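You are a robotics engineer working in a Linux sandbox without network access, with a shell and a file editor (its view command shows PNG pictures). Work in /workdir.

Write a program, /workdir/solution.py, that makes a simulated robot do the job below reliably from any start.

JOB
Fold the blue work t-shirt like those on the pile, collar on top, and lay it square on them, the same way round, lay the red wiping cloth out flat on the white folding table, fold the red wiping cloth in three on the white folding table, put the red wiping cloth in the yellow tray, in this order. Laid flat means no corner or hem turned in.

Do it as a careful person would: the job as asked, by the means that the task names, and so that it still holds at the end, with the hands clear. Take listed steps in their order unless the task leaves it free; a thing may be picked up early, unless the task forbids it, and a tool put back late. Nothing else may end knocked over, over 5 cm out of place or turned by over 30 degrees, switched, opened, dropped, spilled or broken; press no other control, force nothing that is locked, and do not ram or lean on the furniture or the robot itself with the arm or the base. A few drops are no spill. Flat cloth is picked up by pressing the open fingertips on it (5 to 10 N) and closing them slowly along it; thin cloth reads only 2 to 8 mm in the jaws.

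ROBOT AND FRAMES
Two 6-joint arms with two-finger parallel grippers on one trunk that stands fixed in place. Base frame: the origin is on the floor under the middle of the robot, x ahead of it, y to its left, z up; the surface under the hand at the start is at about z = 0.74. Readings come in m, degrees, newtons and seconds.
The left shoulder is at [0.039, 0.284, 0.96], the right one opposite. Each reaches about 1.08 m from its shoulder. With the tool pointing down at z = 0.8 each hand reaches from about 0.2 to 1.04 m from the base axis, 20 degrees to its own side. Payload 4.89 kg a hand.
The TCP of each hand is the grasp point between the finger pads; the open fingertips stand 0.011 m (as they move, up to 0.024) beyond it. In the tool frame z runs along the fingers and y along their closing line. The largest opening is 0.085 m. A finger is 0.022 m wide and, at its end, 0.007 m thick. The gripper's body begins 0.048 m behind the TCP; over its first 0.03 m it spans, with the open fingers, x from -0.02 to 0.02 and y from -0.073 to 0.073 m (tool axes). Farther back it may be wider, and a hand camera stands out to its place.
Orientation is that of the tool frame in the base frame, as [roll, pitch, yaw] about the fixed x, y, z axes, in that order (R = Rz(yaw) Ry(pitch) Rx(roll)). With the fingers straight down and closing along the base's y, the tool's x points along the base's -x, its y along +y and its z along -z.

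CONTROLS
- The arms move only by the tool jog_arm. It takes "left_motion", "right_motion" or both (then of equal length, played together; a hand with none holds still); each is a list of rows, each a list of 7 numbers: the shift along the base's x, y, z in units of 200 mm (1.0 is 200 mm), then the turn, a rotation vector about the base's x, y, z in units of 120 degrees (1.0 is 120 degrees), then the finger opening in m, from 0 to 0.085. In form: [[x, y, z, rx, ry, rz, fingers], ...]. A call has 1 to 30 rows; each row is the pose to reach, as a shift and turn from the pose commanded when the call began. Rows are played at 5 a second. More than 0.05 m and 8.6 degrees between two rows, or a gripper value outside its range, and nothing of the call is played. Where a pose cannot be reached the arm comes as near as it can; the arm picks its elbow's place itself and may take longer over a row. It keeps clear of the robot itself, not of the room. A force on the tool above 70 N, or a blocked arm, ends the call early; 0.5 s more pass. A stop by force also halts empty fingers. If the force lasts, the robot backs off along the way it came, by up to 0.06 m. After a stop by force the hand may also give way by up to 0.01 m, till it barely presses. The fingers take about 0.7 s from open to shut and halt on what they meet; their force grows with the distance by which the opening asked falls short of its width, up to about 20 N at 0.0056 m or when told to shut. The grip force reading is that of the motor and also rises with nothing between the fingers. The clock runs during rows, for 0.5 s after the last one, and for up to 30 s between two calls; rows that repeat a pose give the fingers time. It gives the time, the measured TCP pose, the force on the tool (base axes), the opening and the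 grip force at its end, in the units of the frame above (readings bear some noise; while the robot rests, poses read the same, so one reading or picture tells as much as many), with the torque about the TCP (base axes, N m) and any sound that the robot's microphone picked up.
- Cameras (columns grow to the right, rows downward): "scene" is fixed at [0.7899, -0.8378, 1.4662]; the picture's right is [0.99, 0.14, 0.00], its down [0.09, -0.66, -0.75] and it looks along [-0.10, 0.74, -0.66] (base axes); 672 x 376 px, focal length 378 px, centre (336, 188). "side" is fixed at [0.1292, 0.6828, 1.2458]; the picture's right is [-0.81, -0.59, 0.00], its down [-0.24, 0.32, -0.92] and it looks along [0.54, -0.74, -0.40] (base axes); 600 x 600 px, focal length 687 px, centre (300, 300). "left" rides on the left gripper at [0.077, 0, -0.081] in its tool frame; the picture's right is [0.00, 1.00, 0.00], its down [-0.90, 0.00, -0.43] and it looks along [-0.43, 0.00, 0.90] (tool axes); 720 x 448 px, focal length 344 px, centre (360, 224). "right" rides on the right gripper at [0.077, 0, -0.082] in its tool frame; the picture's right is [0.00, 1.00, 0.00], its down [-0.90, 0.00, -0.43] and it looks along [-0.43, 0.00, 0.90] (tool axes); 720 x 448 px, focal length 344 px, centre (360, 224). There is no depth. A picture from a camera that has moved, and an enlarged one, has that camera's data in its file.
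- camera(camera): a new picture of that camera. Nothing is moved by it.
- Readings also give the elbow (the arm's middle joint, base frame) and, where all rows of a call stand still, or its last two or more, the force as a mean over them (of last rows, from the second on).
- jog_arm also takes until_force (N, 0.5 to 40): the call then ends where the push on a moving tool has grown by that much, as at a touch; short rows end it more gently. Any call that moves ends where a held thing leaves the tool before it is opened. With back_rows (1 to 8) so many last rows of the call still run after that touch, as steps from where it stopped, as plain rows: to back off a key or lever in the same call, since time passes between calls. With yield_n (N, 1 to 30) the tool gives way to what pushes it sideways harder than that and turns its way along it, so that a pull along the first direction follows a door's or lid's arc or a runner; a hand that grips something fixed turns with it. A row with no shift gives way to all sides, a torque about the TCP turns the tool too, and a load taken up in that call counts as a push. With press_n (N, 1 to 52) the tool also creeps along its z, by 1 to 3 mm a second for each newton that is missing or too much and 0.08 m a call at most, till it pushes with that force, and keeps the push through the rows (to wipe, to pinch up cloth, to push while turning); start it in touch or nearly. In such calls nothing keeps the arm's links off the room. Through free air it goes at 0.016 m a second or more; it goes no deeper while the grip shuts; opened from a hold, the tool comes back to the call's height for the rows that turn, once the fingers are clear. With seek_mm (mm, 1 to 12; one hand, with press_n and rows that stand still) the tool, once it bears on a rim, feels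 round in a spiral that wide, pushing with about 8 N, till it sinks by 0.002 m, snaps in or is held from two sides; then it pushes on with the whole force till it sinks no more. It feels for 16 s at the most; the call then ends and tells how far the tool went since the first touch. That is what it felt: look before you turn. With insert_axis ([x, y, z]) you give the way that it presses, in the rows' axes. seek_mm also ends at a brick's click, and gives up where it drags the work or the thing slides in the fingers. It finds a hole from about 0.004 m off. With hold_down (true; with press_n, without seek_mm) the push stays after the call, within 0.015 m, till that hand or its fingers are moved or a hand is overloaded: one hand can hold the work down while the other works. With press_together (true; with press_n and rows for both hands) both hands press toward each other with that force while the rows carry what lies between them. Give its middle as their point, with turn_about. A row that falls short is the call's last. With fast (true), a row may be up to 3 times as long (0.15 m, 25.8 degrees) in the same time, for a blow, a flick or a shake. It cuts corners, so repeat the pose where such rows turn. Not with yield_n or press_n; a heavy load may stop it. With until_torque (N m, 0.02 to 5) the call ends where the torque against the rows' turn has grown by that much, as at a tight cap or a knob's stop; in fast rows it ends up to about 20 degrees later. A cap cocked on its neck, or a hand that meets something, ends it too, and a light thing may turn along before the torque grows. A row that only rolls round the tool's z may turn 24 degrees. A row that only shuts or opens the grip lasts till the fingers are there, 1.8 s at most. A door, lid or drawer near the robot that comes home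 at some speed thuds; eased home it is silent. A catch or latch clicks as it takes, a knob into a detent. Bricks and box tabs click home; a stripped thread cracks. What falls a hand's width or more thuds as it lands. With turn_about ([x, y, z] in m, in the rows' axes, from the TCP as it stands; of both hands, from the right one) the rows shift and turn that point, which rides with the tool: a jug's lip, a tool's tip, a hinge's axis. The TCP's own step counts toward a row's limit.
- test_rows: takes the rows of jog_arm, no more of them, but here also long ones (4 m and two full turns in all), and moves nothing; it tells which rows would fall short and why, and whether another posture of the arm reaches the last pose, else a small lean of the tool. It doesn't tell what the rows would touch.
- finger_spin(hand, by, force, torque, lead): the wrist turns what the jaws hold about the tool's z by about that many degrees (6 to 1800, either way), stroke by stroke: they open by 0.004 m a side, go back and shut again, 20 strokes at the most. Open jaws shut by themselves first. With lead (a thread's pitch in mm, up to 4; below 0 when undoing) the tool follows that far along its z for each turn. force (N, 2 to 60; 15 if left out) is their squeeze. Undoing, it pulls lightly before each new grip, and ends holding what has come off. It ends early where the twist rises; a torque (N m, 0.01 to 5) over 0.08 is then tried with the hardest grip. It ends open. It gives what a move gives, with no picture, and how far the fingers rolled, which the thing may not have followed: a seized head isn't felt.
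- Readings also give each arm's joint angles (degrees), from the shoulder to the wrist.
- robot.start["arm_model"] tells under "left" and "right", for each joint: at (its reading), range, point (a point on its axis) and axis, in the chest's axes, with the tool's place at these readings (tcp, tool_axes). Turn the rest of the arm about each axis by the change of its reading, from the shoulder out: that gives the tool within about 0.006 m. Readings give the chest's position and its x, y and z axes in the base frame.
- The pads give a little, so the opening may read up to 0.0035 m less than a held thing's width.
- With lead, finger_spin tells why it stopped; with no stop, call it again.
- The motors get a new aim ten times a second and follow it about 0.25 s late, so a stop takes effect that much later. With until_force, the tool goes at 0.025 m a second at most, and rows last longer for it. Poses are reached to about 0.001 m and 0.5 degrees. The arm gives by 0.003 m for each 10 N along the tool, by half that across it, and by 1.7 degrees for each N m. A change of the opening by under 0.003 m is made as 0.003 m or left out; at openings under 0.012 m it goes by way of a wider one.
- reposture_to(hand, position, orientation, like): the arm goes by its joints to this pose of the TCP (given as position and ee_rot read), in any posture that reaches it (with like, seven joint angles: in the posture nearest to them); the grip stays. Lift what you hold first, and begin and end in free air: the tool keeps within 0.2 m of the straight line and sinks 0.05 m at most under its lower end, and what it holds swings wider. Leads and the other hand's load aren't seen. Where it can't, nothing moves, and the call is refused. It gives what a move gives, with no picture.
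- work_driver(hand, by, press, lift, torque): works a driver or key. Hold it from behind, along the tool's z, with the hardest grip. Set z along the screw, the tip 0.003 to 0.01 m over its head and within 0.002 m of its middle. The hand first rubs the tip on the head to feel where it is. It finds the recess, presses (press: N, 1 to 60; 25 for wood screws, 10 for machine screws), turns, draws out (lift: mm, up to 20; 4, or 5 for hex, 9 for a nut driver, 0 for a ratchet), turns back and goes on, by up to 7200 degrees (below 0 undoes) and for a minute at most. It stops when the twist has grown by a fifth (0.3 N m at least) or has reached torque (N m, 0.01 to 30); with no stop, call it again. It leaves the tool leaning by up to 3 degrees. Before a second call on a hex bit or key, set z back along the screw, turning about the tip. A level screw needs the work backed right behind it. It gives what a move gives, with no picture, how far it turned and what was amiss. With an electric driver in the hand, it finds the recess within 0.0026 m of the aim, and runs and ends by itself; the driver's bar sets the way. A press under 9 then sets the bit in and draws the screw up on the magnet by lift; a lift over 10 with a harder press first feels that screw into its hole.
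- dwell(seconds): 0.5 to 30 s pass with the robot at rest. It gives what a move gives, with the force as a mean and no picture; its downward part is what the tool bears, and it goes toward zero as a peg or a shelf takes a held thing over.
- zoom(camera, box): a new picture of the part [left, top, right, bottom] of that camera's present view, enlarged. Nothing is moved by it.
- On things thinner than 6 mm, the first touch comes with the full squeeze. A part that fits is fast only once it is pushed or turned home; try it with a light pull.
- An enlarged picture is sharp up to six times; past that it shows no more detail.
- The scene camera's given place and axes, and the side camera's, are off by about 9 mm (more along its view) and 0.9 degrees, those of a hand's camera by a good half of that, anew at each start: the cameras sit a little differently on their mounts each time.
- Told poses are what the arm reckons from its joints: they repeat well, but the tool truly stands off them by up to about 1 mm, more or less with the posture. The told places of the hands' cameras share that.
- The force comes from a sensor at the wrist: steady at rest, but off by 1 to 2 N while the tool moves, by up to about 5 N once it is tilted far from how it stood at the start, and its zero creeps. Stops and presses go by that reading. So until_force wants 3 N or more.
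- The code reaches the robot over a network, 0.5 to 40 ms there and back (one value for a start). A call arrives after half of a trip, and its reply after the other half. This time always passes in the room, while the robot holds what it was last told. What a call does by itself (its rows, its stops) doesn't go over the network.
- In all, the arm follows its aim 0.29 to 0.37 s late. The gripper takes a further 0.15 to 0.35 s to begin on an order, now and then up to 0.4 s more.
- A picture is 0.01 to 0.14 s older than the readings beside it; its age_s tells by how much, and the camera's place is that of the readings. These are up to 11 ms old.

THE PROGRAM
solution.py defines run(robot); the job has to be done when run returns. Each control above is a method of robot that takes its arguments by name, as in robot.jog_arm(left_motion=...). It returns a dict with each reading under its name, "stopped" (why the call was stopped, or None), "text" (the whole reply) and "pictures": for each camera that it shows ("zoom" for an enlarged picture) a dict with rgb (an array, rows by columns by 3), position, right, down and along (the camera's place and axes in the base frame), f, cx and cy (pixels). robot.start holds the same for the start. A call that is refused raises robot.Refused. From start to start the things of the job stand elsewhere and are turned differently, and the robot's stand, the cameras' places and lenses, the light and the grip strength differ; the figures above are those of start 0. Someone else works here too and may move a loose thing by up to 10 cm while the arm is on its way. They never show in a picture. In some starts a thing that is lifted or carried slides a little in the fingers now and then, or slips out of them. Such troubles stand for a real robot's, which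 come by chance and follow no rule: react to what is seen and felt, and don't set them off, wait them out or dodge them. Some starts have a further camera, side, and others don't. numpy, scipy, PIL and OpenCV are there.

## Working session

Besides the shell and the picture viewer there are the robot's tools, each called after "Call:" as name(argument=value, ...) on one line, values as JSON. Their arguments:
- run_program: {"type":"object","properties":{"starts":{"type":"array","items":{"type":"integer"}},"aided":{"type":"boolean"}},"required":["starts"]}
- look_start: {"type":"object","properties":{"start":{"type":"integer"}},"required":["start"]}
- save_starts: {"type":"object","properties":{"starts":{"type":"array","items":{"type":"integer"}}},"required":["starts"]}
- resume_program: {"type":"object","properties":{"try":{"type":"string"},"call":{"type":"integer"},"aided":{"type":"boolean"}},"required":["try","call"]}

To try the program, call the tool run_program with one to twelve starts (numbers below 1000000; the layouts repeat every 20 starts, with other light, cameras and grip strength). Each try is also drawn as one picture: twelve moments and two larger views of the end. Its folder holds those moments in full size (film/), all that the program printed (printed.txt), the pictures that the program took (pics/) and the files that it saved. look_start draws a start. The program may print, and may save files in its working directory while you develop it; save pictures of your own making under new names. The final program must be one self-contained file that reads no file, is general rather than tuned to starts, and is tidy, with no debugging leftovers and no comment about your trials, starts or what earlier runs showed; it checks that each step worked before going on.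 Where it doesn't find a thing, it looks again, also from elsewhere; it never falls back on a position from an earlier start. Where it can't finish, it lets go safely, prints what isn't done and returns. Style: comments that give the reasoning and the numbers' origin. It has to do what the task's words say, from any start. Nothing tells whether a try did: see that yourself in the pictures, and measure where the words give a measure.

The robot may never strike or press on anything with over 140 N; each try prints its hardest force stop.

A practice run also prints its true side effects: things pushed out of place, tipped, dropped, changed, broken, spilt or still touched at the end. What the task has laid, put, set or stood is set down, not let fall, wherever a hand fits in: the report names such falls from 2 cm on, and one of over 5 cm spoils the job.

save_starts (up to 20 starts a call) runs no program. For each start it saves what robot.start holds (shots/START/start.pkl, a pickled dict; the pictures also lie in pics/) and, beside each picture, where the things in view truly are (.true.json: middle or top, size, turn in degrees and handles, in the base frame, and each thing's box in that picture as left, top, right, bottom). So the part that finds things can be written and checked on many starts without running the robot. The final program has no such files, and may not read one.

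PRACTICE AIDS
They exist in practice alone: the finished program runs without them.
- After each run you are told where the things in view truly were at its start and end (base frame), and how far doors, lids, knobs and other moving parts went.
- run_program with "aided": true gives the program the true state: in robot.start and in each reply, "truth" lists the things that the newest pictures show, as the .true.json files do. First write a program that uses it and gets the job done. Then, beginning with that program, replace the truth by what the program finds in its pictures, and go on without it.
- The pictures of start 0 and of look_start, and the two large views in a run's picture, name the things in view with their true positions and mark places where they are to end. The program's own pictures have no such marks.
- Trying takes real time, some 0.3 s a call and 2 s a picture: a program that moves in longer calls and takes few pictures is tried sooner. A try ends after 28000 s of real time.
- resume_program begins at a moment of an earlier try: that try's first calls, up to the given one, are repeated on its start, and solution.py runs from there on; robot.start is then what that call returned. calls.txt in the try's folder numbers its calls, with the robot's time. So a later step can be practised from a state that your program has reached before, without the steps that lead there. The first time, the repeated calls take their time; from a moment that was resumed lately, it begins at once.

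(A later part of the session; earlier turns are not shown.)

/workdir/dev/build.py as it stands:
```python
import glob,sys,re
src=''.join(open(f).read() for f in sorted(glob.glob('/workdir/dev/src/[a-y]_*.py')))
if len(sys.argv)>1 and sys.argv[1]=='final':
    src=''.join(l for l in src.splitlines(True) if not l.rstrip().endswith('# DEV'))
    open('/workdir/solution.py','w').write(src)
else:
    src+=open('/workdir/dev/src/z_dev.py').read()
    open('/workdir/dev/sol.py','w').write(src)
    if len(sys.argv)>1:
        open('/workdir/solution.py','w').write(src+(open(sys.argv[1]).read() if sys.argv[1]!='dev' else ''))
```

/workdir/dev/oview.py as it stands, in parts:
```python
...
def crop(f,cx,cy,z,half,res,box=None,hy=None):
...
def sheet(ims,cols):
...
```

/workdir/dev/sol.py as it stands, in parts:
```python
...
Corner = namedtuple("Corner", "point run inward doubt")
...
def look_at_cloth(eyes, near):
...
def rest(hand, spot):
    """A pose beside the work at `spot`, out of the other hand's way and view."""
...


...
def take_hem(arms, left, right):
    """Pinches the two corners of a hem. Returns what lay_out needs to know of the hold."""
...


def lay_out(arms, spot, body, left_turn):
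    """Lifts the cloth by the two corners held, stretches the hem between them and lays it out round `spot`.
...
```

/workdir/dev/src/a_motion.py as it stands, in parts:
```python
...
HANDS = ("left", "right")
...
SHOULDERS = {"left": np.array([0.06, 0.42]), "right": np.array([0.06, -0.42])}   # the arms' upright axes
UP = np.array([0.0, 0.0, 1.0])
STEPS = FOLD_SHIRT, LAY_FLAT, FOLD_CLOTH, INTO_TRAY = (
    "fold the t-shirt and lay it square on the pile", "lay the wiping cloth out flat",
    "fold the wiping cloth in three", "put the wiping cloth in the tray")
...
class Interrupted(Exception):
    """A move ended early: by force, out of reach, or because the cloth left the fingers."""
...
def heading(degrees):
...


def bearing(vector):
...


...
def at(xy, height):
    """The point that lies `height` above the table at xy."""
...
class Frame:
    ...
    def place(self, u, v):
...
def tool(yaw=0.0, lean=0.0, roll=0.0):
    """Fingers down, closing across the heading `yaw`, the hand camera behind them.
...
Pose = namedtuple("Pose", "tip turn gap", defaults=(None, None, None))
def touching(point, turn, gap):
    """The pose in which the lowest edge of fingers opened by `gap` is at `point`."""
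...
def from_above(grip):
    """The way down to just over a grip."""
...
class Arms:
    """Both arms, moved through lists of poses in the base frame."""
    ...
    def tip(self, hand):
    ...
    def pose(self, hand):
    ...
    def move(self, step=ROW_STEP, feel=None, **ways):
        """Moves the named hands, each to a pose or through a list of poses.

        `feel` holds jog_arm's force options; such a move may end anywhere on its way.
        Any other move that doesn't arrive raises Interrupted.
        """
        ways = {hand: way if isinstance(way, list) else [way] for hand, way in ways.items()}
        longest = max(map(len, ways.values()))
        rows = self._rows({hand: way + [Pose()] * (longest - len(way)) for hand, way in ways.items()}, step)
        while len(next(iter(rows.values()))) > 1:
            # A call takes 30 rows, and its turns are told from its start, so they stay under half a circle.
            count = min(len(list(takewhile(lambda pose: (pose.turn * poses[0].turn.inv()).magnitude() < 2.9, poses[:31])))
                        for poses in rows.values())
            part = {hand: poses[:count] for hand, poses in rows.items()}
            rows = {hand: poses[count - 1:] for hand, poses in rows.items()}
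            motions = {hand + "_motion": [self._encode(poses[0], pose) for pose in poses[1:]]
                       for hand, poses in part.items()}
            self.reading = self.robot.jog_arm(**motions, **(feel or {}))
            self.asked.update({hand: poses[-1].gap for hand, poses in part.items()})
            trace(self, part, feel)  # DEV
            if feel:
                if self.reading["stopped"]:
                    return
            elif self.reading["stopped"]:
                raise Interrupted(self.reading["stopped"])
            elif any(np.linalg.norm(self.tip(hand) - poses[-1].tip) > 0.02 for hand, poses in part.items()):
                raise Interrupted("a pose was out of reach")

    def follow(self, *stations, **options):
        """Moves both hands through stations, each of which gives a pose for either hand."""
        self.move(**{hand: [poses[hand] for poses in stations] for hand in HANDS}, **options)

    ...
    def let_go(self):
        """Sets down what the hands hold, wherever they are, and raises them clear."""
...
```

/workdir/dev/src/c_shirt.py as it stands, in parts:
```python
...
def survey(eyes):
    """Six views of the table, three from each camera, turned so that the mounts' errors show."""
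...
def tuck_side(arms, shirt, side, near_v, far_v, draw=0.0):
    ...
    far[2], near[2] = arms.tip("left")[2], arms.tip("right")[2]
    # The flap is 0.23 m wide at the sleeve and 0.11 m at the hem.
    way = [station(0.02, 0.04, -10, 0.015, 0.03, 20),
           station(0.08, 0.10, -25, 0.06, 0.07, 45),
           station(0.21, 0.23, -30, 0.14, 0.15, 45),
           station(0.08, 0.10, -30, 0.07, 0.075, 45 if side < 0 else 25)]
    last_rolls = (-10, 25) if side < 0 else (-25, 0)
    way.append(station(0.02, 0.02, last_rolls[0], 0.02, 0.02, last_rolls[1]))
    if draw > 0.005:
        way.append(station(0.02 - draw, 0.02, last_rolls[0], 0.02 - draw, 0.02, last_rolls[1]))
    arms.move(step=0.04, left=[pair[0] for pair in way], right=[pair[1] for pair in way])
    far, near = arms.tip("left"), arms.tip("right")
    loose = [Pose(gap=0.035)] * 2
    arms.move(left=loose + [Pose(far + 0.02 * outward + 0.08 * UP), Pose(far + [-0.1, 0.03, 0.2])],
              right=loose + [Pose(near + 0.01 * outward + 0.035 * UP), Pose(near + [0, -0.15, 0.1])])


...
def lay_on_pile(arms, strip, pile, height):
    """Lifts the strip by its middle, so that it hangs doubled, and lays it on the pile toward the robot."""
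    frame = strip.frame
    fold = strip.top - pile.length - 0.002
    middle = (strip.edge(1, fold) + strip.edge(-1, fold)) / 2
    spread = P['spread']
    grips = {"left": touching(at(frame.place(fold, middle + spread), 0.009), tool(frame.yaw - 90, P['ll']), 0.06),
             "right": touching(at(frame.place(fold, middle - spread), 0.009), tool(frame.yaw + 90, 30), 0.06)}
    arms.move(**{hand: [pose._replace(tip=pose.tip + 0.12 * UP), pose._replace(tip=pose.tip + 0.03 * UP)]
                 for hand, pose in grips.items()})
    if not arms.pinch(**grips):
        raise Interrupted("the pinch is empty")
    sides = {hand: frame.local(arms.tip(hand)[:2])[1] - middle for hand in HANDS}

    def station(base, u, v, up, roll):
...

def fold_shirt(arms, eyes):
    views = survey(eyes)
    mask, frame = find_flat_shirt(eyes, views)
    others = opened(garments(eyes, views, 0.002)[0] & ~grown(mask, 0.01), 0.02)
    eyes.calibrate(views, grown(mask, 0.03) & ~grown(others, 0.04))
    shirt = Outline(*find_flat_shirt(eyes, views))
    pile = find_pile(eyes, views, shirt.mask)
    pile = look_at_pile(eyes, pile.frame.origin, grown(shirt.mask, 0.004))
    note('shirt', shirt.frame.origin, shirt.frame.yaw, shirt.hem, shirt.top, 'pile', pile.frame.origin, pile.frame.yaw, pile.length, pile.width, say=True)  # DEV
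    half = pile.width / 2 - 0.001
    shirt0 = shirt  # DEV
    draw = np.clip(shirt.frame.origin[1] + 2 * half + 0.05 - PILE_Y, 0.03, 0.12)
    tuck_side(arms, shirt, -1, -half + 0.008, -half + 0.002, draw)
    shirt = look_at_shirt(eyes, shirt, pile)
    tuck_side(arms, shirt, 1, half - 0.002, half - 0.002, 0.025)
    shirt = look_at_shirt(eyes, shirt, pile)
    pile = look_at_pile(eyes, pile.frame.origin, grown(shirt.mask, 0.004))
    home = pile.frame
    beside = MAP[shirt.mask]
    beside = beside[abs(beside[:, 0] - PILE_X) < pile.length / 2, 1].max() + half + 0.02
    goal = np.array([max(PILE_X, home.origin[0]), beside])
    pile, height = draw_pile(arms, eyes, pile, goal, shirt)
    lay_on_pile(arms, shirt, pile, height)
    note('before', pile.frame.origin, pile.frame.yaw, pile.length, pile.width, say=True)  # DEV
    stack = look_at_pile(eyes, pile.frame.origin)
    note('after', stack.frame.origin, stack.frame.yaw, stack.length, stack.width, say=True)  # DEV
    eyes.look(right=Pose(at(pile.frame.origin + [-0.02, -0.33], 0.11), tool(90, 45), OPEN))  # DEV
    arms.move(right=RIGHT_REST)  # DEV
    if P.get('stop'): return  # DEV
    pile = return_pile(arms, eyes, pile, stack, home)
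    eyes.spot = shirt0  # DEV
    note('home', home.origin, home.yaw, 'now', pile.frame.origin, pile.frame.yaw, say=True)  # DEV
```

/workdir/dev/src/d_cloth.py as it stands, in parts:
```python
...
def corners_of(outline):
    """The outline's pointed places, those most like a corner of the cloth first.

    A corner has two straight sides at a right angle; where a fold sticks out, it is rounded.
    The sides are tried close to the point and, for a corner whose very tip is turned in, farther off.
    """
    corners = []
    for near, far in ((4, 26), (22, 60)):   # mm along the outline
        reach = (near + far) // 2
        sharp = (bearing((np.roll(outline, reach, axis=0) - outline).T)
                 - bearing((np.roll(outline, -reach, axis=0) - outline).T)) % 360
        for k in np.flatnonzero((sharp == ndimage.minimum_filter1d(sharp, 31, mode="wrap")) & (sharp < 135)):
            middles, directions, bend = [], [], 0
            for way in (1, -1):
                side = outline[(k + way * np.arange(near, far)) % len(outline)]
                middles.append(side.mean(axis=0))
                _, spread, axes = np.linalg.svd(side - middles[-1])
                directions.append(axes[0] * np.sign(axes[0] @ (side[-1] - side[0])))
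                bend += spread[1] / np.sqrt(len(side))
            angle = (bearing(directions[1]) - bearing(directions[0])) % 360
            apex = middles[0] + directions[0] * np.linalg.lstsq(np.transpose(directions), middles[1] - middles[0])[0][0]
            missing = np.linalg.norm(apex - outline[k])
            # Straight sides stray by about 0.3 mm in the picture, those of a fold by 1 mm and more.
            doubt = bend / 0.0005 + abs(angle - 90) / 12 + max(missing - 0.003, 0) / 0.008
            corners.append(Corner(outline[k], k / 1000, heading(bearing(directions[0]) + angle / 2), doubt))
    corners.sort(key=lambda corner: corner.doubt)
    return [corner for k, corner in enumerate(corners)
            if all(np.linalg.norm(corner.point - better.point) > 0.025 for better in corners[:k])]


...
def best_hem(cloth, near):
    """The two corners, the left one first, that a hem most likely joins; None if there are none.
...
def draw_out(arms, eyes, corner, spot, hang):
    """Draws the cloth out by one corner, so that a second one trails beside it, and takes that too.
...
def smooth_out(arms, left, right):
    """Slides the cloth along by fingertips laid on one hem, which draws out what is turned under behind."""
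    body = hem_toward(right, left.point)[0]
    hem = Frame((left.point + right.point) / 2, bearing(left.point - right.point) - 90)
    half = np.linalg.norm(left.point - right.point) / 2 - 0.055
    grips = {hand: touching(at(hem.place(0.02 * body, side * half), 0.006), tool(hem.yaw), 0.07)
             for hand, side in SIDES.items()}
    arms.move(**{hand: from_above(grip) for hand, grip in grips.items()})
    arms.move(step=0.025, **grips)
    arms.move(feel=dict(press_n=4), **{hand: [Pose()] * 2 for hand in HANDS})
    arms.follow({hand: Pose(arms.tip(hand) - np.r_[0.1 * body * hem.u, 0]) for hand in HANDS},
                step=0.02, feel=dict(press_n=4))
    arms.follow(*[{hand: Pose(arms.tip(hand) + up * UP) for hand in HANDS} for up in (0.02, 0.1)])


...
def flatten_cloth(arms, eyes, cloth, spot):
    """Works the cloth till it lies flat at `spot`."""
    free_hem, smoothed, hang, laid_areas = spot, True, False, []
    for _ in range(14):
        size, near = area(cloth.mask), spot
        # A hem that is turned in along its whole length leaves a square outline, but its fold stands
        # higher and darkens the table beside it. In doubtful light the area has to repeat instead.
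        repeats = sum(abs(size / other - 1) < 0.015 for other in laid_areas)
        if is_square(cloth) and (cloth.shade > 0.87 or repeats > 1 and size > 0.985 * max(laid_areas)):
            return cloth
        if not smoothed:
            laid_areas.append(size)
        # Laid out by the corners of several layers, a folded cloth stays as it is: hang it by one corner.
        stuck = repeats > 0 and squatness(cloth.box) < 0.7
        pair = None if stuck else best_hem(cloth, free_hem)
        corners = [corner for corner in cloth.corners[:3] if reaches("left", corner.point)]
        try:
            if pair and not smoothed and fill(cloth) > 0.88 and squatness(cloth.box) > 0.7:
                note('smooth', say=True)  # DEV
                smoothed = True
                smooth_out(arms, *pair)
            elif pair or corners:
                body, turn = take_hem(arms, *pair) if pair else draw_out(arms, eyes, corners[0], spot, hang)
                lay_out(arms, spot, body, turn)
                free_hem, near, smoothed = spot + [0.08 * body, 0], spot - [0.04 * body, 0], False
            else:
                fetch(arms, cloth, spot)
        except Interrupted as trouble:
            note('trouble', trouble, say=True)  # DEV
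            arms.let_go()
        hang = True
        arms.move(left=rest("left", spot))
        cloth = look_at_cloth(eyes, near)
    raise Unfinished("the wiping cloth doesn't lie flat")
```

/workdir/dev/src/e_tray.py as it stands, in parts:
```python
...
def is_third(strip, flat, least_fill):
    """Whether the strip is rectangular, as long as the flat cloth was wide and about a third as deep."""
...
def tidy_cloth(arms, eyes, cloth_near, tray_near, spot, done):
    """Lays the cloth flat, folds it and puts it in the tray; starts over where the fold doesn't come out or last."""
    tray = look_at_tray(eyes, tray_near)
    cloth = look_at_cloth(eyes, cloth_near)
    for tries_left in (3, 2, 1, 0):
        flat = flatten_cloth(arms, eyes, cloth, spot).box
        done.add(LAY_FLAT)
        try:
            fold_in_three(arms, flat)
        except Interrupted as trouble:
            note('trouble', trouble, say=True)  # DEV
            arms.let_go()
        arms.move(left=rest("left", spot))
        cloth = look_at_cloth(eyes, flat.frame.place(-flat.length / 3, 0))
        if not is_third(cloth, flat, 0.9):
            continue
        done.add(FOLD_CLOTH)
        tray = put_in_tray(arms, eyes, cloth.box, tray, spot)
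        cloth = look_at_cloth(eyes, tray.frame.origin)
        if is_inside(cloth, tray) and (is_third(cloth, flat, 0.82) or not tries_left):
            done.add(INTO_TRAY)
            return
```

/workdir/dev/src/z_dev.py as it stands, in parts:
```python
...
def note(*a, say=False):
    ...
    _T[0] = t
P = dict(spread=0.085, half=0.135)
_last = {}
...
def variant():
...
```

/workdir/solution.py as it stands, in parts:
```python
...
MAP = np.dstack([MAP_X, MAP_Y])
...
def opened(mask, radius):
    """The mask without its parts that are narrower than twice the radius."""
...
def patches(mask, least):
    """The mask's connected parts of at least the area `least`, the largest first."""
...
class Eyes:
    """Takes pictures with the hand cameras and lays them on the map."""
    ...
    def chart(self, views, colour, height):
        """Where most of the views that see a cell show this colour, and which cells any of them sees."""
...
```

Call:
run_program(starts=[15,8,9], aided=true)

```text
start 15: the program ran to its end; ended at 364 s after 167 calls; force stops 0; side effects: none; picture: runs/053_start15/film.png
truly, at the start (base frame, m): blue work t-shirt middle [0.668, 0.21, 0.742], its own corners (two of the hem, then the upper outer ends) [[0.301, 0.459, 0.742], [0.301, -0.039, 0.742], [0.851, -0.152, 0.741], [0.85, 0.572, 0.741]], the middle of its top edge [0.981, 0.21, 0.742], 100% lying open; red wiping cloth middle [0.533, -0.159, 0.756], its own corners [[0.472, -0.106, 0.741], [0.426, -0.196, 0.741], [0.664, -0.199, 0.741], [0.529, -0.052, 0.741]], 34% lying open; white folding table top [0.655, 0.213, 0.74], turned 90.0 degrees; wiper tray top [0.847, -0.373, 0.744], turned 18.0 degrees; yellow tray middle [0.847, -0.373, 0.755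], turned 18.0 degrees; green lead middle [0.521, -0.56, 0.743]; green plug middle [0.411, -0.528, 0.747], turned 90.0 degrees; green plug middle [0.411, -0.592, 0.747], turned 90.0 degrees
truly, at the end (base frame, m): blue work t-shirt middle [0.82, 0.621, 0.783], its own corners (two of the hem, then the upper outer ends) [[0.791, 0.59, 0.742], [0.862, 0.653, 0.741], [0.861, 0.624, 0.741], [0.793, 0.717, 0.741]], the middle of its top edge [0.884, 0.625, 0.759], 12% lying open; red wiping cloth middle [0.85, -0.364, 0.748], its own corners [[0.763, -0.245, 0.745], [0.844, -0.497, 0.745], [0.945, -0.481, 0.745], [0.854, -0.237, 0.749]], 36% lying open; white folding table top [0.655, 0.213, 0.74], turned 90.0 degrees; wiper tray top [0.846, -0.374, 0.744], turned 18.0 degrees; folded blue t-shirt middle [0.514, 0.665, 0.769], turned -89.0 degrees; folded blue t-shirt middle [0.52, 0.671, 0.75], turned -92.0 degrees
no calibration
tray [ 0.844 -0.366] 108. 0.352 0.197
cloth [ 0.53  -0.164] area 0.0250 box 37. 0.197 0.19 fill 0.67 shade 0.72 corners 0.7 1.3 2.8 3.2 3.3
apart 0.176 body -1.
cloth [0.596 0.043] area 0.0745 box 10.75 0.293 0.266 fill 0.958 shade 0.93 corners 0.4 1.2 3.1 4.2
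smooth
trouble stopped in row 3 (right hand): the held thing left the tool; the commanded pose is now the measured one
cloth [0.504 0.017] area 0.0768 box 10.25 0.295 0.266 fill 0.977 shade 0.96 corners 0.3 1.0 1.0 3.2 5.1
apart 0.217 body -1.
cloth [0.607 0.059] area 0.0758 box 0. 0.292 0.268 fill 0.969 shade 0.95 corners 0.5 0.8 1.5 3.4 5.4
smooth
cloth [0.511 0.055] area 0.0780 box -1.25 0.298 0.267 fill 0.978 shade 0.96 corners 0.4 0.6 0.7 3.1
apart 0.219 body -1.
cloth [0.598 0.06 ] area 0.0695 box 0.75 0.275 0.268 fill 0.943 shade 0.77 corners 0.6 1.9 3.4 3.6 4.9
smooth
cloth [0.512 0.055] area 0.0782 box -1. 0.298 0.268 fill 0.979 shade 0.96 corners 0.6 0.6 1.0 3.7
apart 0.221 body -1.
cloth [0.596 0.067] area 0.0687 box 0. 0.27 0.268 fill 0.949 shade 0.76 corners 0.9 3.0 3.4 4.6 4.8
smooth
cloth [0.51  0.066] area 0.0784 box -1.25 0.299 0.267 fill 0.981 shade 0.97 corners 0.5 0.6 0.8 3.3
apart 0.218 body -1.
cloth [0.599 0.061] area 0.0694 box -0.5 0.277 0.267 fill 0.94 shade 0.76 corners 0.7 1.0 2.1 3.4 8.4
smooth
cloth [0.523 0.06 ] area 0.0783 box -0.75 0.3 0.268 fill 0.974 shade 0.96 corners 0.7 0.9 0.9 3.0
apart 0.224 body -1.
cloth [0.601 0.06 ] area 0.0711 box 0.5 0.283 0.268 fill 0.936 shade 0.74 corners 0.8 1.1 1.4 1.8
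smooth
cloth [0.519 0.054] area 0.0786 box -1.75 0.3 0.268 fill 0.977 shade 0.96 corners 0.5 0.6 0.7 1.2
cloth [0.423 0.053] area 0.0285 box -7.75 0.109 0.282 fill 0.927 shade 0.85 corners 0.5 0.5 4.0 5.1 6.4
tray [ 0.844 -0.366] 108.25 0.353 0.198
tray [ 0.671 -0.1  ] 108. 0.35 0.191
cloth [0.423 0.053] area 0.0285 box -7.75 0.109 0.282 fill 0.927 shade 0.84 corners 0.5 0.5 3.7 4.2 6.4
gaps 0.008 0.014
tray [ 0.671 -0.101] 108. 0.35 0.191
tray [ 0.844 -0.367] 108. 0.352 0.198
cloth [ 0.853 -0.355] area 0.0258 box 17.75 0.101 0.278 fill 0.924 shade 0.84 corners
3

start 8: the program ran to its end; ended at 155 s after 64 calls; force stops 0; side effects: none; picture: runs/053_start8/film.png
truly, at the start (base frame, m): blue work t-shirt middle [0.618, 0.06, 0.742], its own corners (two of the hem, then the upper outer ends) [[0.251, 0.309, 0.742], [0.251, -0.189, 0.742], [0.801, -0.302, 0.741], [0.8, 0.422, 0.741]], the middle of its top edge [0.931, 0.06, 0.742], 100% lying open; red wiping cloth middle [0.482, -0.31, 0.757], its own corners [[0.422, -0.255, 0.741], [0.376, -0.346, 0.741], [0.614, -0.357, 0.773], [0.478, -0.2, 0.741]], 33% lying open; white folding table top [0.605, 0.063, 0.74], turned 90.0 degrees; wiper tray top [0.755, -0.445, 0.744], turned -90.0 degrees; yellow tray middle [0.755, -0.445, 0.755], turned -90.0 degrees
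truly, at the end (base frame, m): blue work t-shirt middle [0.808, 0.47, 0.782], its own corners (two of the hem, then the upper outer ends) [[0.693, 0.46, 0.743], [0.844, 0.5, 0.744], [0.889, 0.438, 0.741], [0.763, 0.599, 0.741]], the middle of its top edge [0.885, 0.491, 0.746], 15% lying open; red wiping cloth middle [0.754, -0.443, 0.747], its own corners [[0.622, -0.504, 0.745], [0.886, -0.489, 0.746], [0.882, -0.4, 0.748], [0.623, -0.398, 0.751]], 37% lying open; white folding table top [0.605, 0.063, 0.74], turned 90.0 degrees; wiper tray top [0.756, -0.446, 0.744], turned -90.0 degrees; folded blue t-shirt middle [0.445, 0.474, 0.769], turned -86.0 degrees; folded blue t-shirt middle [0.45, 0.481, 0.75], turned -89.0 degrees; yellow tray middle [0.756, -0.446, 0.755], turned -90.0 degrees
tray [ 0.756 -0.445] 0. 0.35 0.188
cloth [ 0.486 -0.329] area 0.0244 box 36.5 0.19 0.201 fill 0.637 shade 0.69 corners 1.4 2.0 3.4 4.1 4.7
cloth [0.547 0.031] area 0.0361 box -41.25 0.167 0.255 fill 0.846 shade 0.76 corners 1.0 1.0 2.9 4.5
apart 0.218 body -1.
cloth [0.625 0.005] area 0.0745 box -6. 0.291 0.264 fill 0.968 shade 0.91 corners 0.8 0.9 1.0 1.9
cloth [0.527 0.015] area 0.0288 box -6.75 0.112 0.267 fill 0.963 shade 0.81 corners 0.7 0.8 1.0 1.9
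tray [ 0.756 -0.445] 0. 0.35 0.188
tray [ 0.679 -0.251] 0. 0.348 0.188
cloth [0.527 0.015] area 0.0288 box -6.75 0.112 0.267 fill 0.964 shade 0.80 corners 0.7 0.9 1.9
gaps 0.008 0.008
tray [ 0.679 -0.251] 0. 0.348 0.188
tray [ 0.756 -0.446] 0. 0.35 0.189
cloth [ 0.757 -0.45 ] area 0.0266 box 0.75 0.268 0.105 fill 0.944 shade 0.78 corners
3

start 9: the program ran to its end; ended at 207 s after 85 calls; force stops 0; side effects: none; picture: runs/053_start9/film.png
truly, at the start (base frame, m): blue work t-shirt middle [0.568, 0.11, 0.742], its own corners (two of the hem, then the upper outer ends) [[0.201, 0.359, 0.742], [0.201, -0.139, 0.742], [0.75, -0.252, 0.741], [0.75, 0.472, 0.741]], the middle of its top edge [0.882, 0.11, 0.742], 100% lying open; red wiping cloth middle [0.433, -0.26, 0.756], its own corners [[0.372, -0.206, 0.741], [0.326, -0.296, 0.741], [0.564, -0.299, 0.741], [0.429, -0.152, 0.741]], 34% lying open; white folding table top [0.555, 0.112, 0.74], turned 90.0 degrees; wiper tray top [0.762, -0.474, 0.744], turned 5.0 degrees; yellow tray middle [0.762, -0.474, 0.755], turned 5.0 degrees; green lead middle [0.421, -0.66, 0.743]
truly, at the end (base frame, m): blue work t-shirt middle [0.762, 0.493, 0.782], its own corners (two of the hem, then the upper outer ends) [[0.704, 0.49, 0.741], [0.771, 0.566, 0.741], [0.822, 0.482, 0.741], [0.774, 0.631, 0.742]], the middle of its top edge [0.848, 0.569, 0.762], 13% lying open; red wiping cloth middle [0.764, -0.473, 0.747], its own corners [[0.697, -0.346, 0.745], [0.712, -0.609, 0.746], [0.819, -0.597, 0.747], [0.797, -0.338, 0.753]], 38% lying open; white folding table top [0.555, 0.112, 0.74], turned 90.0 degrees; wiper tray top [0.764, -0.476, 0.744], turned 6.0 degrees; folded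 blue t-shirt middle [0.394, 0.531, 0.769], turned -89.0 degrees; folded blue t-shirt middle [0.399, 0.538, 0.75], turned -91.0 degrees; yellow tray middle [0.764, -0.476, 0.755], turned 6.0 degrees
tray [ 0.765 -0.475] 95.25 0.352 0.194
cloth [ 0.435 -0.271] area 0.0248 box 36.75 0.196 0.188 fill 0.671 shade 0.71 corners 1.2 1.3 2.1 3.0 4.6
apart 0.184 body -1.
cloth [0.615 0.003] area 0.0705 box -2.25 0.286 0.263 fill 0.937 shade 0.93 corners 0.7 0.7 0.9 2.5
smooth
cloth [0.523 0.003] area 0.0743 box -3.75 0.295 0.263 fill 0.958 shade 0.92 corners 0.3 0.9 1.2 1.5
apart 0.214 body 1.
cloth [ 0.496 -0.005] area 0.0660 box 0. 0.27 0.264 fill 0.926 shade 0.80 corners 1.1 1.5 1.6 2.4 4.0
smooth
cloth [ 0.572 -0.008] area 0.0765 box 2.75 0.296 0.264 fill 0.977 shade 0.92 corners 0.4 0.6 1.2 1.3
cloth [ 0.469 -0.012] area 0.0289 box 2.75 0.111 0.269 fill 0.968 shade 0.78 corners 0.6 1.0 1.0 1.3
tray [ 0.764 -0.475] 95.75 0.352 0.194
tray [ 0.674 -0.098] 95.5 0.349 0.19
cloth [ 0.469 -0.012] area 0.0288 box 2.75 0.111 0.268 fill 0.969 shade 0.78 corners 0.6 0.8 1.4 2.0
gaps 0.007 0.008
tray [ 0.674 -0.097] 95.75 0.349 0.19
tray [ 0.767 -0.477] 95.75 0.351 0.194
cloth [ 0.758 -0.471] area 0.0273 box 4. 0.108 0.267 fill 0.951 shade 0.75 corners
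3
```

```bash
cd /workdir; python3 dev/build.py; ls runs/053_start15/pics | grep png | tr '\n' ' '; F=$(ls $PWD/runs/053_start15/pics/*right.png); python3 dev/t_corn.py 5 0.0012 0.19 $(echo "$F" | sed -n '4,19p' | sed -n '2,4p;6p;8p;10p;12,15p') >/dev/null
```

```text
000_left.png 000_right.png 000_scene.png 000_side.png 009_right.png 012_right.png 026_right.png 039_right.png 041_right.png 054_right.png 064_right.png 067_right.png 080_right.png 089_right.png 091_right.png 104_right.png 114_right.png 116_right.png 128_right.png 137_right.png 149_right.png 158_right.png 160_right.png 169_right.png 172_right.png 180_right.png 182_right.png 193_right.png 201_right.png 203_right.png 
```

View /workdir/dev/m.png

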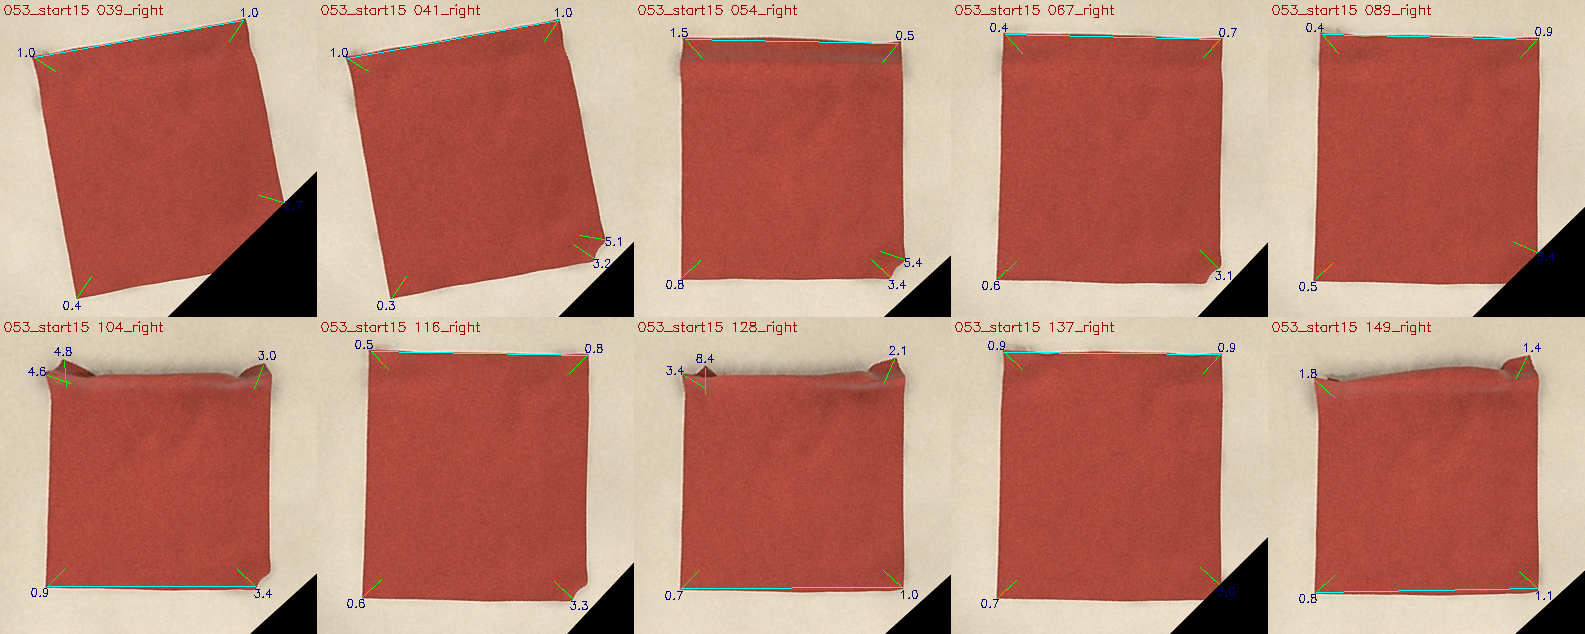

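```bash
cd /workdir; grep TRUTH runs/053_start15/log.txt | grep wipin | cut -c20-150 | sed -n 2,16p; python3 - <<'E'
import sys; sys.path.insert(0,'/workdir/dev')
from oview import *
d='/workdir/runs/053_start15/pics/'
ims=[crop(d+f+'_right.png',x,y,0.743,0.04,0.00027) for f,x,y in (('026',0.48,-0.11),('041',0.39,-0.13),('054',0.47,-0.065),('067',0.37,-0.07),('116',0.37,-0.06))]
sheet(ims,5)
E
```

```text
centre [0.602, 0.038, 0.742] own_corners [[0.432, 0.139, 0.741], [0.499, -0.1, 0.741], [0.761, -0.061, 0.745], [0.721, 0.193, 0.744
centre [0.511, 0.012, 0.741] own_corners [[0.341, 0.114, 0.741], [0.403, -0.127, 0.741], [0.678, -0.088, 0.741], [0.631, 0.168, 0.7
centre [0.615, 0.053, 0.742] own_corners [[0.467, 0.186, 0.741], [0.485, -0.064, 0.741], [0.754, -0.077, 0.741], [0.758, 0.185, 0.7
centre [0.518, 0.049, 0.741] own_corners [[0.372, 0.186, 0.741], [0.385, -0.066, 0.741], [0.663, -0.085, 0.741], [0.668, 0.178, 0.7
centre [0.611, 0.053, 0.743] own_corners [[0.467, 0.187, 0.741], [0.486, -0.064, 0.741], [0.749, -0.069, 0.741], [0.74, 0.169, 0.74
centre [0.518, 0.049, 0.741] own_corners [[0.372, 0.186, 0.741], [0.387, -0.066, 0.741], [0.665, -0.084, 0.741], [0.668, 0.177, 0.7
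centre [0.61, 0.06, 0.743] own_corners [[0.469, 0.197, 0.741], [0.483, -0.055, 0.741], [0.738, -0.066, 0.741], [0.743, 0.177, 0.741
centre [0.516, 0.06, 0.741] own_corners [[0.37, 0.197, 0.741], [0.384, -0.055, 0.741], [0.663, -0.074, 0.741], [0.667, 0.189, 0.746
centre [0.611, 0.054, 0.743] own_corners [[0.469, 0.19, 0.741], [0.471, -0.077, 0.741], [0.749, -0.069, 0.741], [0.74, 0.161, 0.741
centre [0.529, 0.054, 0.741] own_corners [[0.382, 0.19, 0.741], [0.384, -0.077, 0.741], [0.677, -0.079, 0.741], [0.678, 0.181, 0.75
centre [0.61, 0.052, 0.743] own_corners [[0.467, 0.188, 0.741], [0.471, -0.079, 0.741], [0.755, -0.07, 0.741], [0.727, 0.173, 0.741
centre [0.525, 0.048, 0.741] own_corners [[0.381, 0.187, 0.741], [0.376, -0.08, 0.741], [0.671, -0.088, 0.741], [0.676, 0.173, 0.74
centre [0.426, 0.05, 0.744] own_corners [[0.393, 0.193, 0.741], [0.364, -0.07, 0.741], [0.457, -0.099, 0.741], [0.497, 0.161, 0.745
centre [0.677, -0.099, 0.748] own_corners [[0.59, 0.019, 0.745], [0.671, -0.231, 0.745], [0.769, -0.216, 0.745], [0.68, 0.027, 0.75
centre [0.85, -0.364, 0.748] own_corners [[0.763, -0.245, 0.745], [0.844, -0.497, 0.745], [0.945, -0.481, 0.745], [0.854, -0.237, 0
```

View /workdir/dev/m.png

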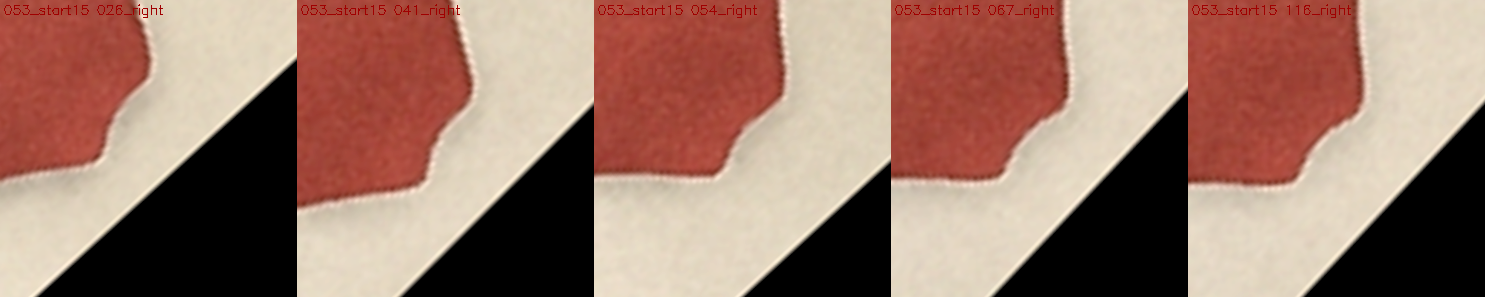

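```bash
cd /workdir; rm -rf dev/var/*; grep camera runs/053_start15/calls.txt | sed -n 3,6p; cat > dev/e9.py <<'E'
def roll_out(arms, point, inward):
    hand = "right" if point[1] < 0.1 else "left"
    yaw = (bearing(inward) + 90) % 180 - 90
    grip = touching(at(point + P['in'] * inward, 0.006), tool(yaw), 0.004)
    arms.move(**{hand: from_above(grip)})
    arms.move(step=0.025, **{hand: grip})
    arms.move(feel=dict(press_n=4), **{hand: [Pose()] * 2})
    t = arms.tip(hand)
    arms.move(step=0.01, feel=dict(press_n=4), **{hand: [Pose(t + np.r_[P['d'] * inward, 0]), Pose(), Pose(t - np.r_[P['back'] * inward, 0])]})
    arms.move(feel=dict(until_force=40), **{hand: [Pose(arms.tip(hand) + 0.02 * UP)]})
    arms.move(**{hand: [Pose(arms.tip(hand) + 0.08 * UP)]})
@guarded
def run(arms, eyes):
    k = variant()
    spot = np.array([0.55, 0.06])
    cloth = look_at_cloth(eyes, np.array([0.5, 0.02]))
    box = cloth.box
    end = box.frame.place(-box.length / 2, -box.width / 2)
    inward = (box.frame.u + box.frame.v) / 2 ** 0.5
    if k < 2:
        P.update([{'in': 0.024, 'd': 0.03, 'back': 0.0}, {'in': 0.034, 'd': 0.035, 'back': 0.003}][k])
        roll_out(arms, end, inward)
    else:
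        left = min(cloth.corners, key=lambda c: np.linalg.norm(c.point - box.frame.place(-box.length / 2, box.width / 2)))
        body, turn = take_hem(arms, left, Corner(end, 0, inward, 0))
        lay_out(arms, spot, body, turn)
        arms.move(left=rest("left", spot))
    look_at_cloth(eyes, np.array([0.5, 0.02]))
E
python3 dev/build.py dev/e9.py
```

```text
19 48.5 s camera
29 67.4 s camera
31 68.6 s camera
41 92.0 s camera
```

Call:
resume_program(try="053_start15", call=31, aided=true)

```text
start 15: the program ran to its end; ended at 82 s after 10 calls; force stops 0; side effects: none; picture: runs/054_start15/film.png
truly, at the start (base frame, m): blue work t-shirt middle [0.668, 0.21, 0.742], its own corners (two of the hem, then the upper outer ends) [[0.301, 0.459, 0.742], [0.301, -0.039, 0.742], [0.851, -0.152, 0.741], [0.85, 0.572, 0.741]], the middle of its top edge [0.981, 0.21, 0.742], 100% lying open; red wiping cloth middle [0.533, -0.159, 0.756], its own corners [[0.472, -0.106, 0.741], [0.426, -0.196, 0.741], [0.664, -0.199, 0.741], [0.529, -0.052, 0.741]], 34% lying open; white folding table top [0.655, 0.213, 0.74], turned 90.0 degrees; wiper tray top [0.847, -0.373, 0.744], turned 18.0 degrees; yellow tray middle [0.847, -0.373, 0.755], turned 18.0 degrees; green lead middle [0.521, -0.56, 0.743]; green plug middle [0.411, -0.528, 0.747], turned 90.0 degrees; green plug middle [0.411, -0.592, 0.747], turned 90.0 degrees
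truly, at the end (base frame, m): blue work t-shirt middle [0.82, 0.621, 0.783], its own corners (two of the hem, then the upper outer ends) [[0.791, 0.59, 0.742], [0.862, 0.653, 0.741], [0.861, 0.624, 0.741], [0.793, 0.717, 0.741]], the middle of its top edge [0.884, 0.625, 0.759], 12% lying open; red wiping cloth middle [0.511, 0.012, 0.741], its own corners [[0.341, 0.114, 0.741], [0.403, -0.126, 0.741], [0.678, -0.088, 0.741], [0.631, 0.168, 0.744]], 100% lying open; white folding table top [0.655, 0.213, 0.74], turned 90.0 degrees; wiper tray top [0.847, -0.373, 0.744], turned 18.0 degrees; folded blue t-shirt middle [0.514, 0.665, 0.769], turned -89.0 degrees; folded blue t-shirt middle [0.52, 0.671, 0.75], turned -92.0 degrees
cloth [0.504 0.017] area 0.0769 box 10.25 0.295 0.266 fill 0.977 shade 0.96 corners 0.5 0.9 1.1 3.4 5.3
cloth [0.504 0.017] area 0.0767 box 10.25 0.295 0.266 fill 0.977 shade 0.97 corners 0.5 0.9 1.1 3.4
```

Call:
resume_program(try="053_start15", call=31, aided=true)

```text
start 15: the program ran to its end; ended at 83 s after 10 calls; force stops 0; side effects: none; picture: runs/055_start15/film.png
truly, at the start (base frame, m): blue work t-shirt middle [0.668, 0.21, 0.742], its own corners (two of the hem, then the upper outer ends) [[0.301, 0.459, 0.742], [0.301, -0.039, 0.742], [0.851, -0.152, 0.741], [0.85, 0.572, 0.741]], the middle of its top edge [0.981, 0.21, 0.742], 100% lying open; red wiping cloth middle [0.533, -0.159, 0.756], its own corners [[0.472, -0.106, 0.741], [0.426, -0.196, 0.741], [0.664, -0.199, 0.741], [0.529, -0.052, 0.741]], 34% lying open; white folding table top [0.655, 0.213, 0.74], turned 90.0 degrees; wiper tray top [0.847, -0.373, 0.744], turned 18.0 degrees; yellow tray middle [0.847, -0.373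, 0.755], turned 18.0 degrees; green lead middle [0.521, -0.56, 0.743]; green plug middle [0.411, -0.528, 0.747], turned 90.0 degrees; green plug middle [0.411, -0.592, 0.747], turned 90.0 degrees
truly, at the end (base frame, m): blue work t-shirt middle [0.82, 0.621, 0.783], its own corners (two of the hem, then the upper outer ends) [[0.791, 0.59, 0.742], [0.862, 0.653, 0.741], [0.861, 0.624, 0.741], [0.793, 0.717, 0.741]], the middle of its top edge [0.884, 0.625, 0.759], 12% lying open; red wiping cloth middle [0.508, 0.008, 0.741], its own corners [[0.339, 0.112, 0.741], [0.4, -0.131, 0.741], [0.676, -0.09, 0.741], [0.628, 0.165, 0.744]], 100% lying open; white folding table top [0.655, 0.213, 0.74], turned 90.0 degrees; wiper tray top [0.847, -0.373, 0.744], turned 18.0 degrees; folded blue t-shirt middle [0.514, 0.665, 0.769], turned -89.0 degrees; folded blue t-shirt middle [0.52, 0.671, 0.75], turned -92.0 degrees
cloth [0.504 0.017] area 0.0768 box 10.25 0.295 0.266 fill 0.977 shade 0.96 corners 0.4 0.9 0.9 3.7 4.9
cloth [0.502 0.013] area 0.0770 box 10.25 0.296 0.267 fill 0.976 shade 0.96 corners 0.4 0.9 1.0 3.3 5.7
```

Call:
resume_program(try="053_start15", call=31, aided=true)

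```text
start 15: the program ran to its end; ended at 96 s after 12 calls; force stops 0; side effects: none; picture: runs/056_start15/film.png
truly, at the start (base frame, m): blue work t-shirt middle [0.668, 0.21, 0.742], its own corners (two of the hem, then the upper outer ends) [[0.301, 0.459, 0.742], [0.301, -0.039, 0.742], [0.851, -0.152, 0.741], [0.85, 0.572, 0.741]], the middle of its top edge [0.981, 0.21, 0.742], 100% lying open; red wiping cloth middle [0.533, -0.159, 0.756], its own corners [[0.472, -0.106, 0.741], [0.426, -0.196, 0.741], [0.664, -0.199, 0.741], [0.529, -0.052, 0.741]], 34% lying open; white folding table top [0.655, 0.213, 0.74], turned 90.0 degrees; wiper tray top [0.847, -0.373, 0.744], turned 18.0 degrees; yellow tray middle [0.847, -0.373, 0.755], turned 18.0 degrees; green lead middle [0.521, -0.56, 0.743]; green plug middle [0.411, -0.528, 0.747], turned 90.0 degrees; green plug middle [0.411, -0.592, 0.747], turned 90.0 degrees
truly, at the end (base frame, m): blue work t-shirt middle [0.82, 0.621, 0.783], its own corners (two of the hem, then the upper outer ends) [[0.791, 0.59, 0.742], [0.862, 0.653, 0.741], [0.861, 0.624, 0.741], [0.793, 0.717, 0.741]], the middle of its top edge [0.884, 0.625, 0.759], 12% lying open; red wiping cloth middle [0.494, 0.066, 0.741], its own corners [[0.347, 0.184, 0.746], [0.386, -0.069, 0.741], [0.649, -0.05, 0.741], [0.627, 0.211, 0.744]], 98% lying open; white folding table top [0.655, 0.213, 0.74], turned 90.0 degrees; wiper tray top [0.847, -0.373, 0.744], turned 18.0 degrees; folded blue t-shirt middle [0.514, 0.665, 0.769], turned -89.0 degrees; folded blue t-shirt middle [0.52, 0.671, 0.75], turned -92.0 degrees
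cloth [0.505 0.017] area 0.0768 box 10.25 0.295 0.266 fill 0.976 shade 0.96 corners 0.3 0.9 1.0 3.8 4.8
apart 0.221 body 1.
cloth [0.488 0.072] area 0.0754 box 4.75 0.292 0.266 fill 0.972 shade 0.97 corners 0.6 1.0 2.2 2.4
```

```bash
cd /workdir; python3 - <<'E'
s=open('dev/src/a_motion.py').read()
old=s[s.index('''            if feel:
                if self.reading["stopped"]:'''):s.index('''    def follow(''')]
new='''            stopped = self.reading["stopped"]
            if stopped and "left the tool" in stopped and all(self.asked[hand] > 0 for hand in part):
                # Cloth that only lay against open fingers has come away from them: go on from here.
                passed = np.argmin(np.sum([[np.linalg.norm(self.tip(hand) - pose.tip) for pose in poses[1:]]
                                           for hand, poses in part.items()], axis=0))
                return self.move(step, feel, **{hand: part[hand][1 + passed:] + rows[hand][1:] for hand in part})
            if stopped and feel and "left the tool" not in stopped:
                return
            if stopped:
                raise Interrupted(stopped)
            if not feel and any(np.linalg.norm(self.tip(hand) - poses[-1].tip) > 0.02 for hand, poses in part.items()):
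                raise Interrupted("a pose was out of reach")

'''
s=s.replace(old,new)
open('dev/src/a_motion.py','w').write(s)

s=open('dev/src/d_cloth.py').read()
s=s.replace('''            corners.append(Corner(outline[k], k / 1000, heading(bearing(directions[0]) + angle / 2), doubt))''','''            corners.append(Corner(apex if missing < 0.022 else outline[k], k / 1000,
                                  heading(bearing(directions[0]) + angle / 2), doubt))''')
s=s.replace('''    """Slides the cloth along by fingertips laid on one hem, which draws out what is turned under behind."""''','''    """Slides the cloth along by fingertips laid on one hem, which draws out what is turned under behind.

    Returns the shift.
    """''')
s=s.replace('''    arms.follow({hand: Pose(arms.tip(hand) - np.r_[0.1 * body * hem.u, 0]) for hand in HANDS},
                step=0.02, feel=dict(press_n=4))
    arms.follow(*[{hand: Pose(arms.tip(hand) + up * UP) for hand in HANDS} for up in (0.02, 0.1)])
''','''    shift = -0.1 * body * hem.u
    arms.follow({hand: Pose(arms.tip(hand) + np.r_[shift, 0]) for hand in HANDS}, step=0.02, feel=dict(press_n=4))
    arms.follow(*[{hand: Pose(arms.tip(hand) + up * UP) for hand in HANDS} for up in (0.02, 0.1)])
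    return shift
''')
s=s.replace('''    free_hem, smoothed, hang, laid_areas = spot, True, False, []''','''    trailing, smoothed, hang, laid_areas = 0, True, False, []''')
s=s.replace('''        pair = None if stuck else best_hem(cloth, free_hem)''','''        # The hem that trailed in the last lay is the next to be taken, so that every corner gets its turn.
        pair = None if stuck else best_hem(cloth, cloth.box.frame.origin + [0.14 * trailing, 0])''')
s=s.replace("                smooth_out(arms, *pair)\n","                near = cloth.box.frame.origin + smooth_out(arms, *pair)\n")
s=s.replace('''                body, turn = take_hem(arms, *pair) if pair else draw_out(arms, eyes, corners[0], spot, hang)
                lay_out(arms, spot, body, turn)
                free_hem, near, smoothed = spot + [0.08 * body, 0], spot - [0.04 * body, 0], False
''','''                trailing, turn = take_hem(arms, *pair) if pair else draw_out(arms, eyes, corners[0], spot, hang)
                lay_out(arms, spot, trailing, turn)
                near, smoothed = spot - [0.05 * trailing, 0], False
''')
open('dev/src/d_cloth.py','w').write(s)

s=open('dev/src/e_tray.py').read()
s=s.replace("if not is_third(cloth, flat, 0.9):","if not is_third(cloth, flat, 0.945 if tries_left > 1 else 0.9):")
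open('dev/src/e_tray.py','w').write(s)

s=open('dev/src/c_shirt.py').read()
s=s.replace('''    if draw > 0.005:
''','''    # Leaning forward, the far hand reaches 1.02 m from its shoulder's axis.
    while draw > 0 and np.linalg.norm((far + (draw - 0.02) * outward)[:2] - SHOULDERS["left"]) > 1.02:
        draw -= 0.005
    if draw > 0.005:
''')
s=s.replace("Pose(far + 0.02 * outward + 0.08 * UP)","Pose(far + 0.02 * outward - 0.04 * along + 0.08 * UP)")
s=s.replace("    spread = P['spread']\n","    spread = 0.056\n").replace("P['ll']","15")
s=s.replace('''def fold_shirt(arms, eyes):
    views = survey(eyes)
''','''def fold_shirt(arms, eyes, views):
''')
s=s.replace("    shirt0 = shirt  # DEV\n","    table = shirt.frame\n").replace("    if P.get('stop'): return  # DEV\n","").replace("    eyes.spot = shirt0  # DEV\n","")
s=s.rstrip()+"\n    return table\n"
open('dev/src/c_shirt.py','w').write(s)

open('dev/src/f_run.py','w').write('''

# ---------------------------------------------------------------------------- the job

def first_guess(eyes, views, colour, otherwise):
    found = patches(opened(eyes.chart(views, colour, 0.02)[0], 0.01), 0.008)
    return MAP[found[0]].mean(axis=0) if found else otherwise


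def run(robot):
    arms = Arms(robot)
    eyes = Eyes(arms)
    done = set()
    try:
        views = survey(eyes)
        shirt = fold_shirt(arms, eyes, views)
        note('errors', repr({h: list(map(float, e.round(5))) for h, e in eyes.error.items()}))  # DEV
        done.add(FOLD_SHIRT)
        # Where the shirt's body lay, the table is free now; both hands work best straight ahead.
        spot = np.array([max(0.55, shirt.origin[0] - 0.232), np.clip(0, shirt.origin[1] - 0.15, shirt.origin[1] + 0.05)])
        tidy_cloth(arms, eyes, first_guess(eyes, views, "red", spot), first_guess(eyes, views, "yellow", spot), spot, done)
    except (Unfinished, Interrupted, robot.Refused) as trouble:
        print("Stopped:", trouble)
        import traceback; print(' | '.join('%s:%d' % (x.name, x.lineno) for x in traceback.extract_tb(trouble.__traceback__)[1:]))  # DEV
        note('errors', repr({h: list(map(float, e.round(5))) for h, e in eyes.error.items()}))  # DEV
        with suppress(Interrupted, robot.Refused):
            arms.let_go()
    for step in STEPS:
        if step not in done:
            print("Not done:", step)
''')
s=open('dev/src/z_dev.py').read()
s=s.replace("P = dict(spread=0.085, half=0.135)","P = dict(quiet=True)")
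open('dev/src/z_dev.py','w').write(s)
E
python3 dev/build.py dev; python3 -m pyflakes solution.py 2>&1 | head
```

```text
python3.13: No module named pyflakes
```

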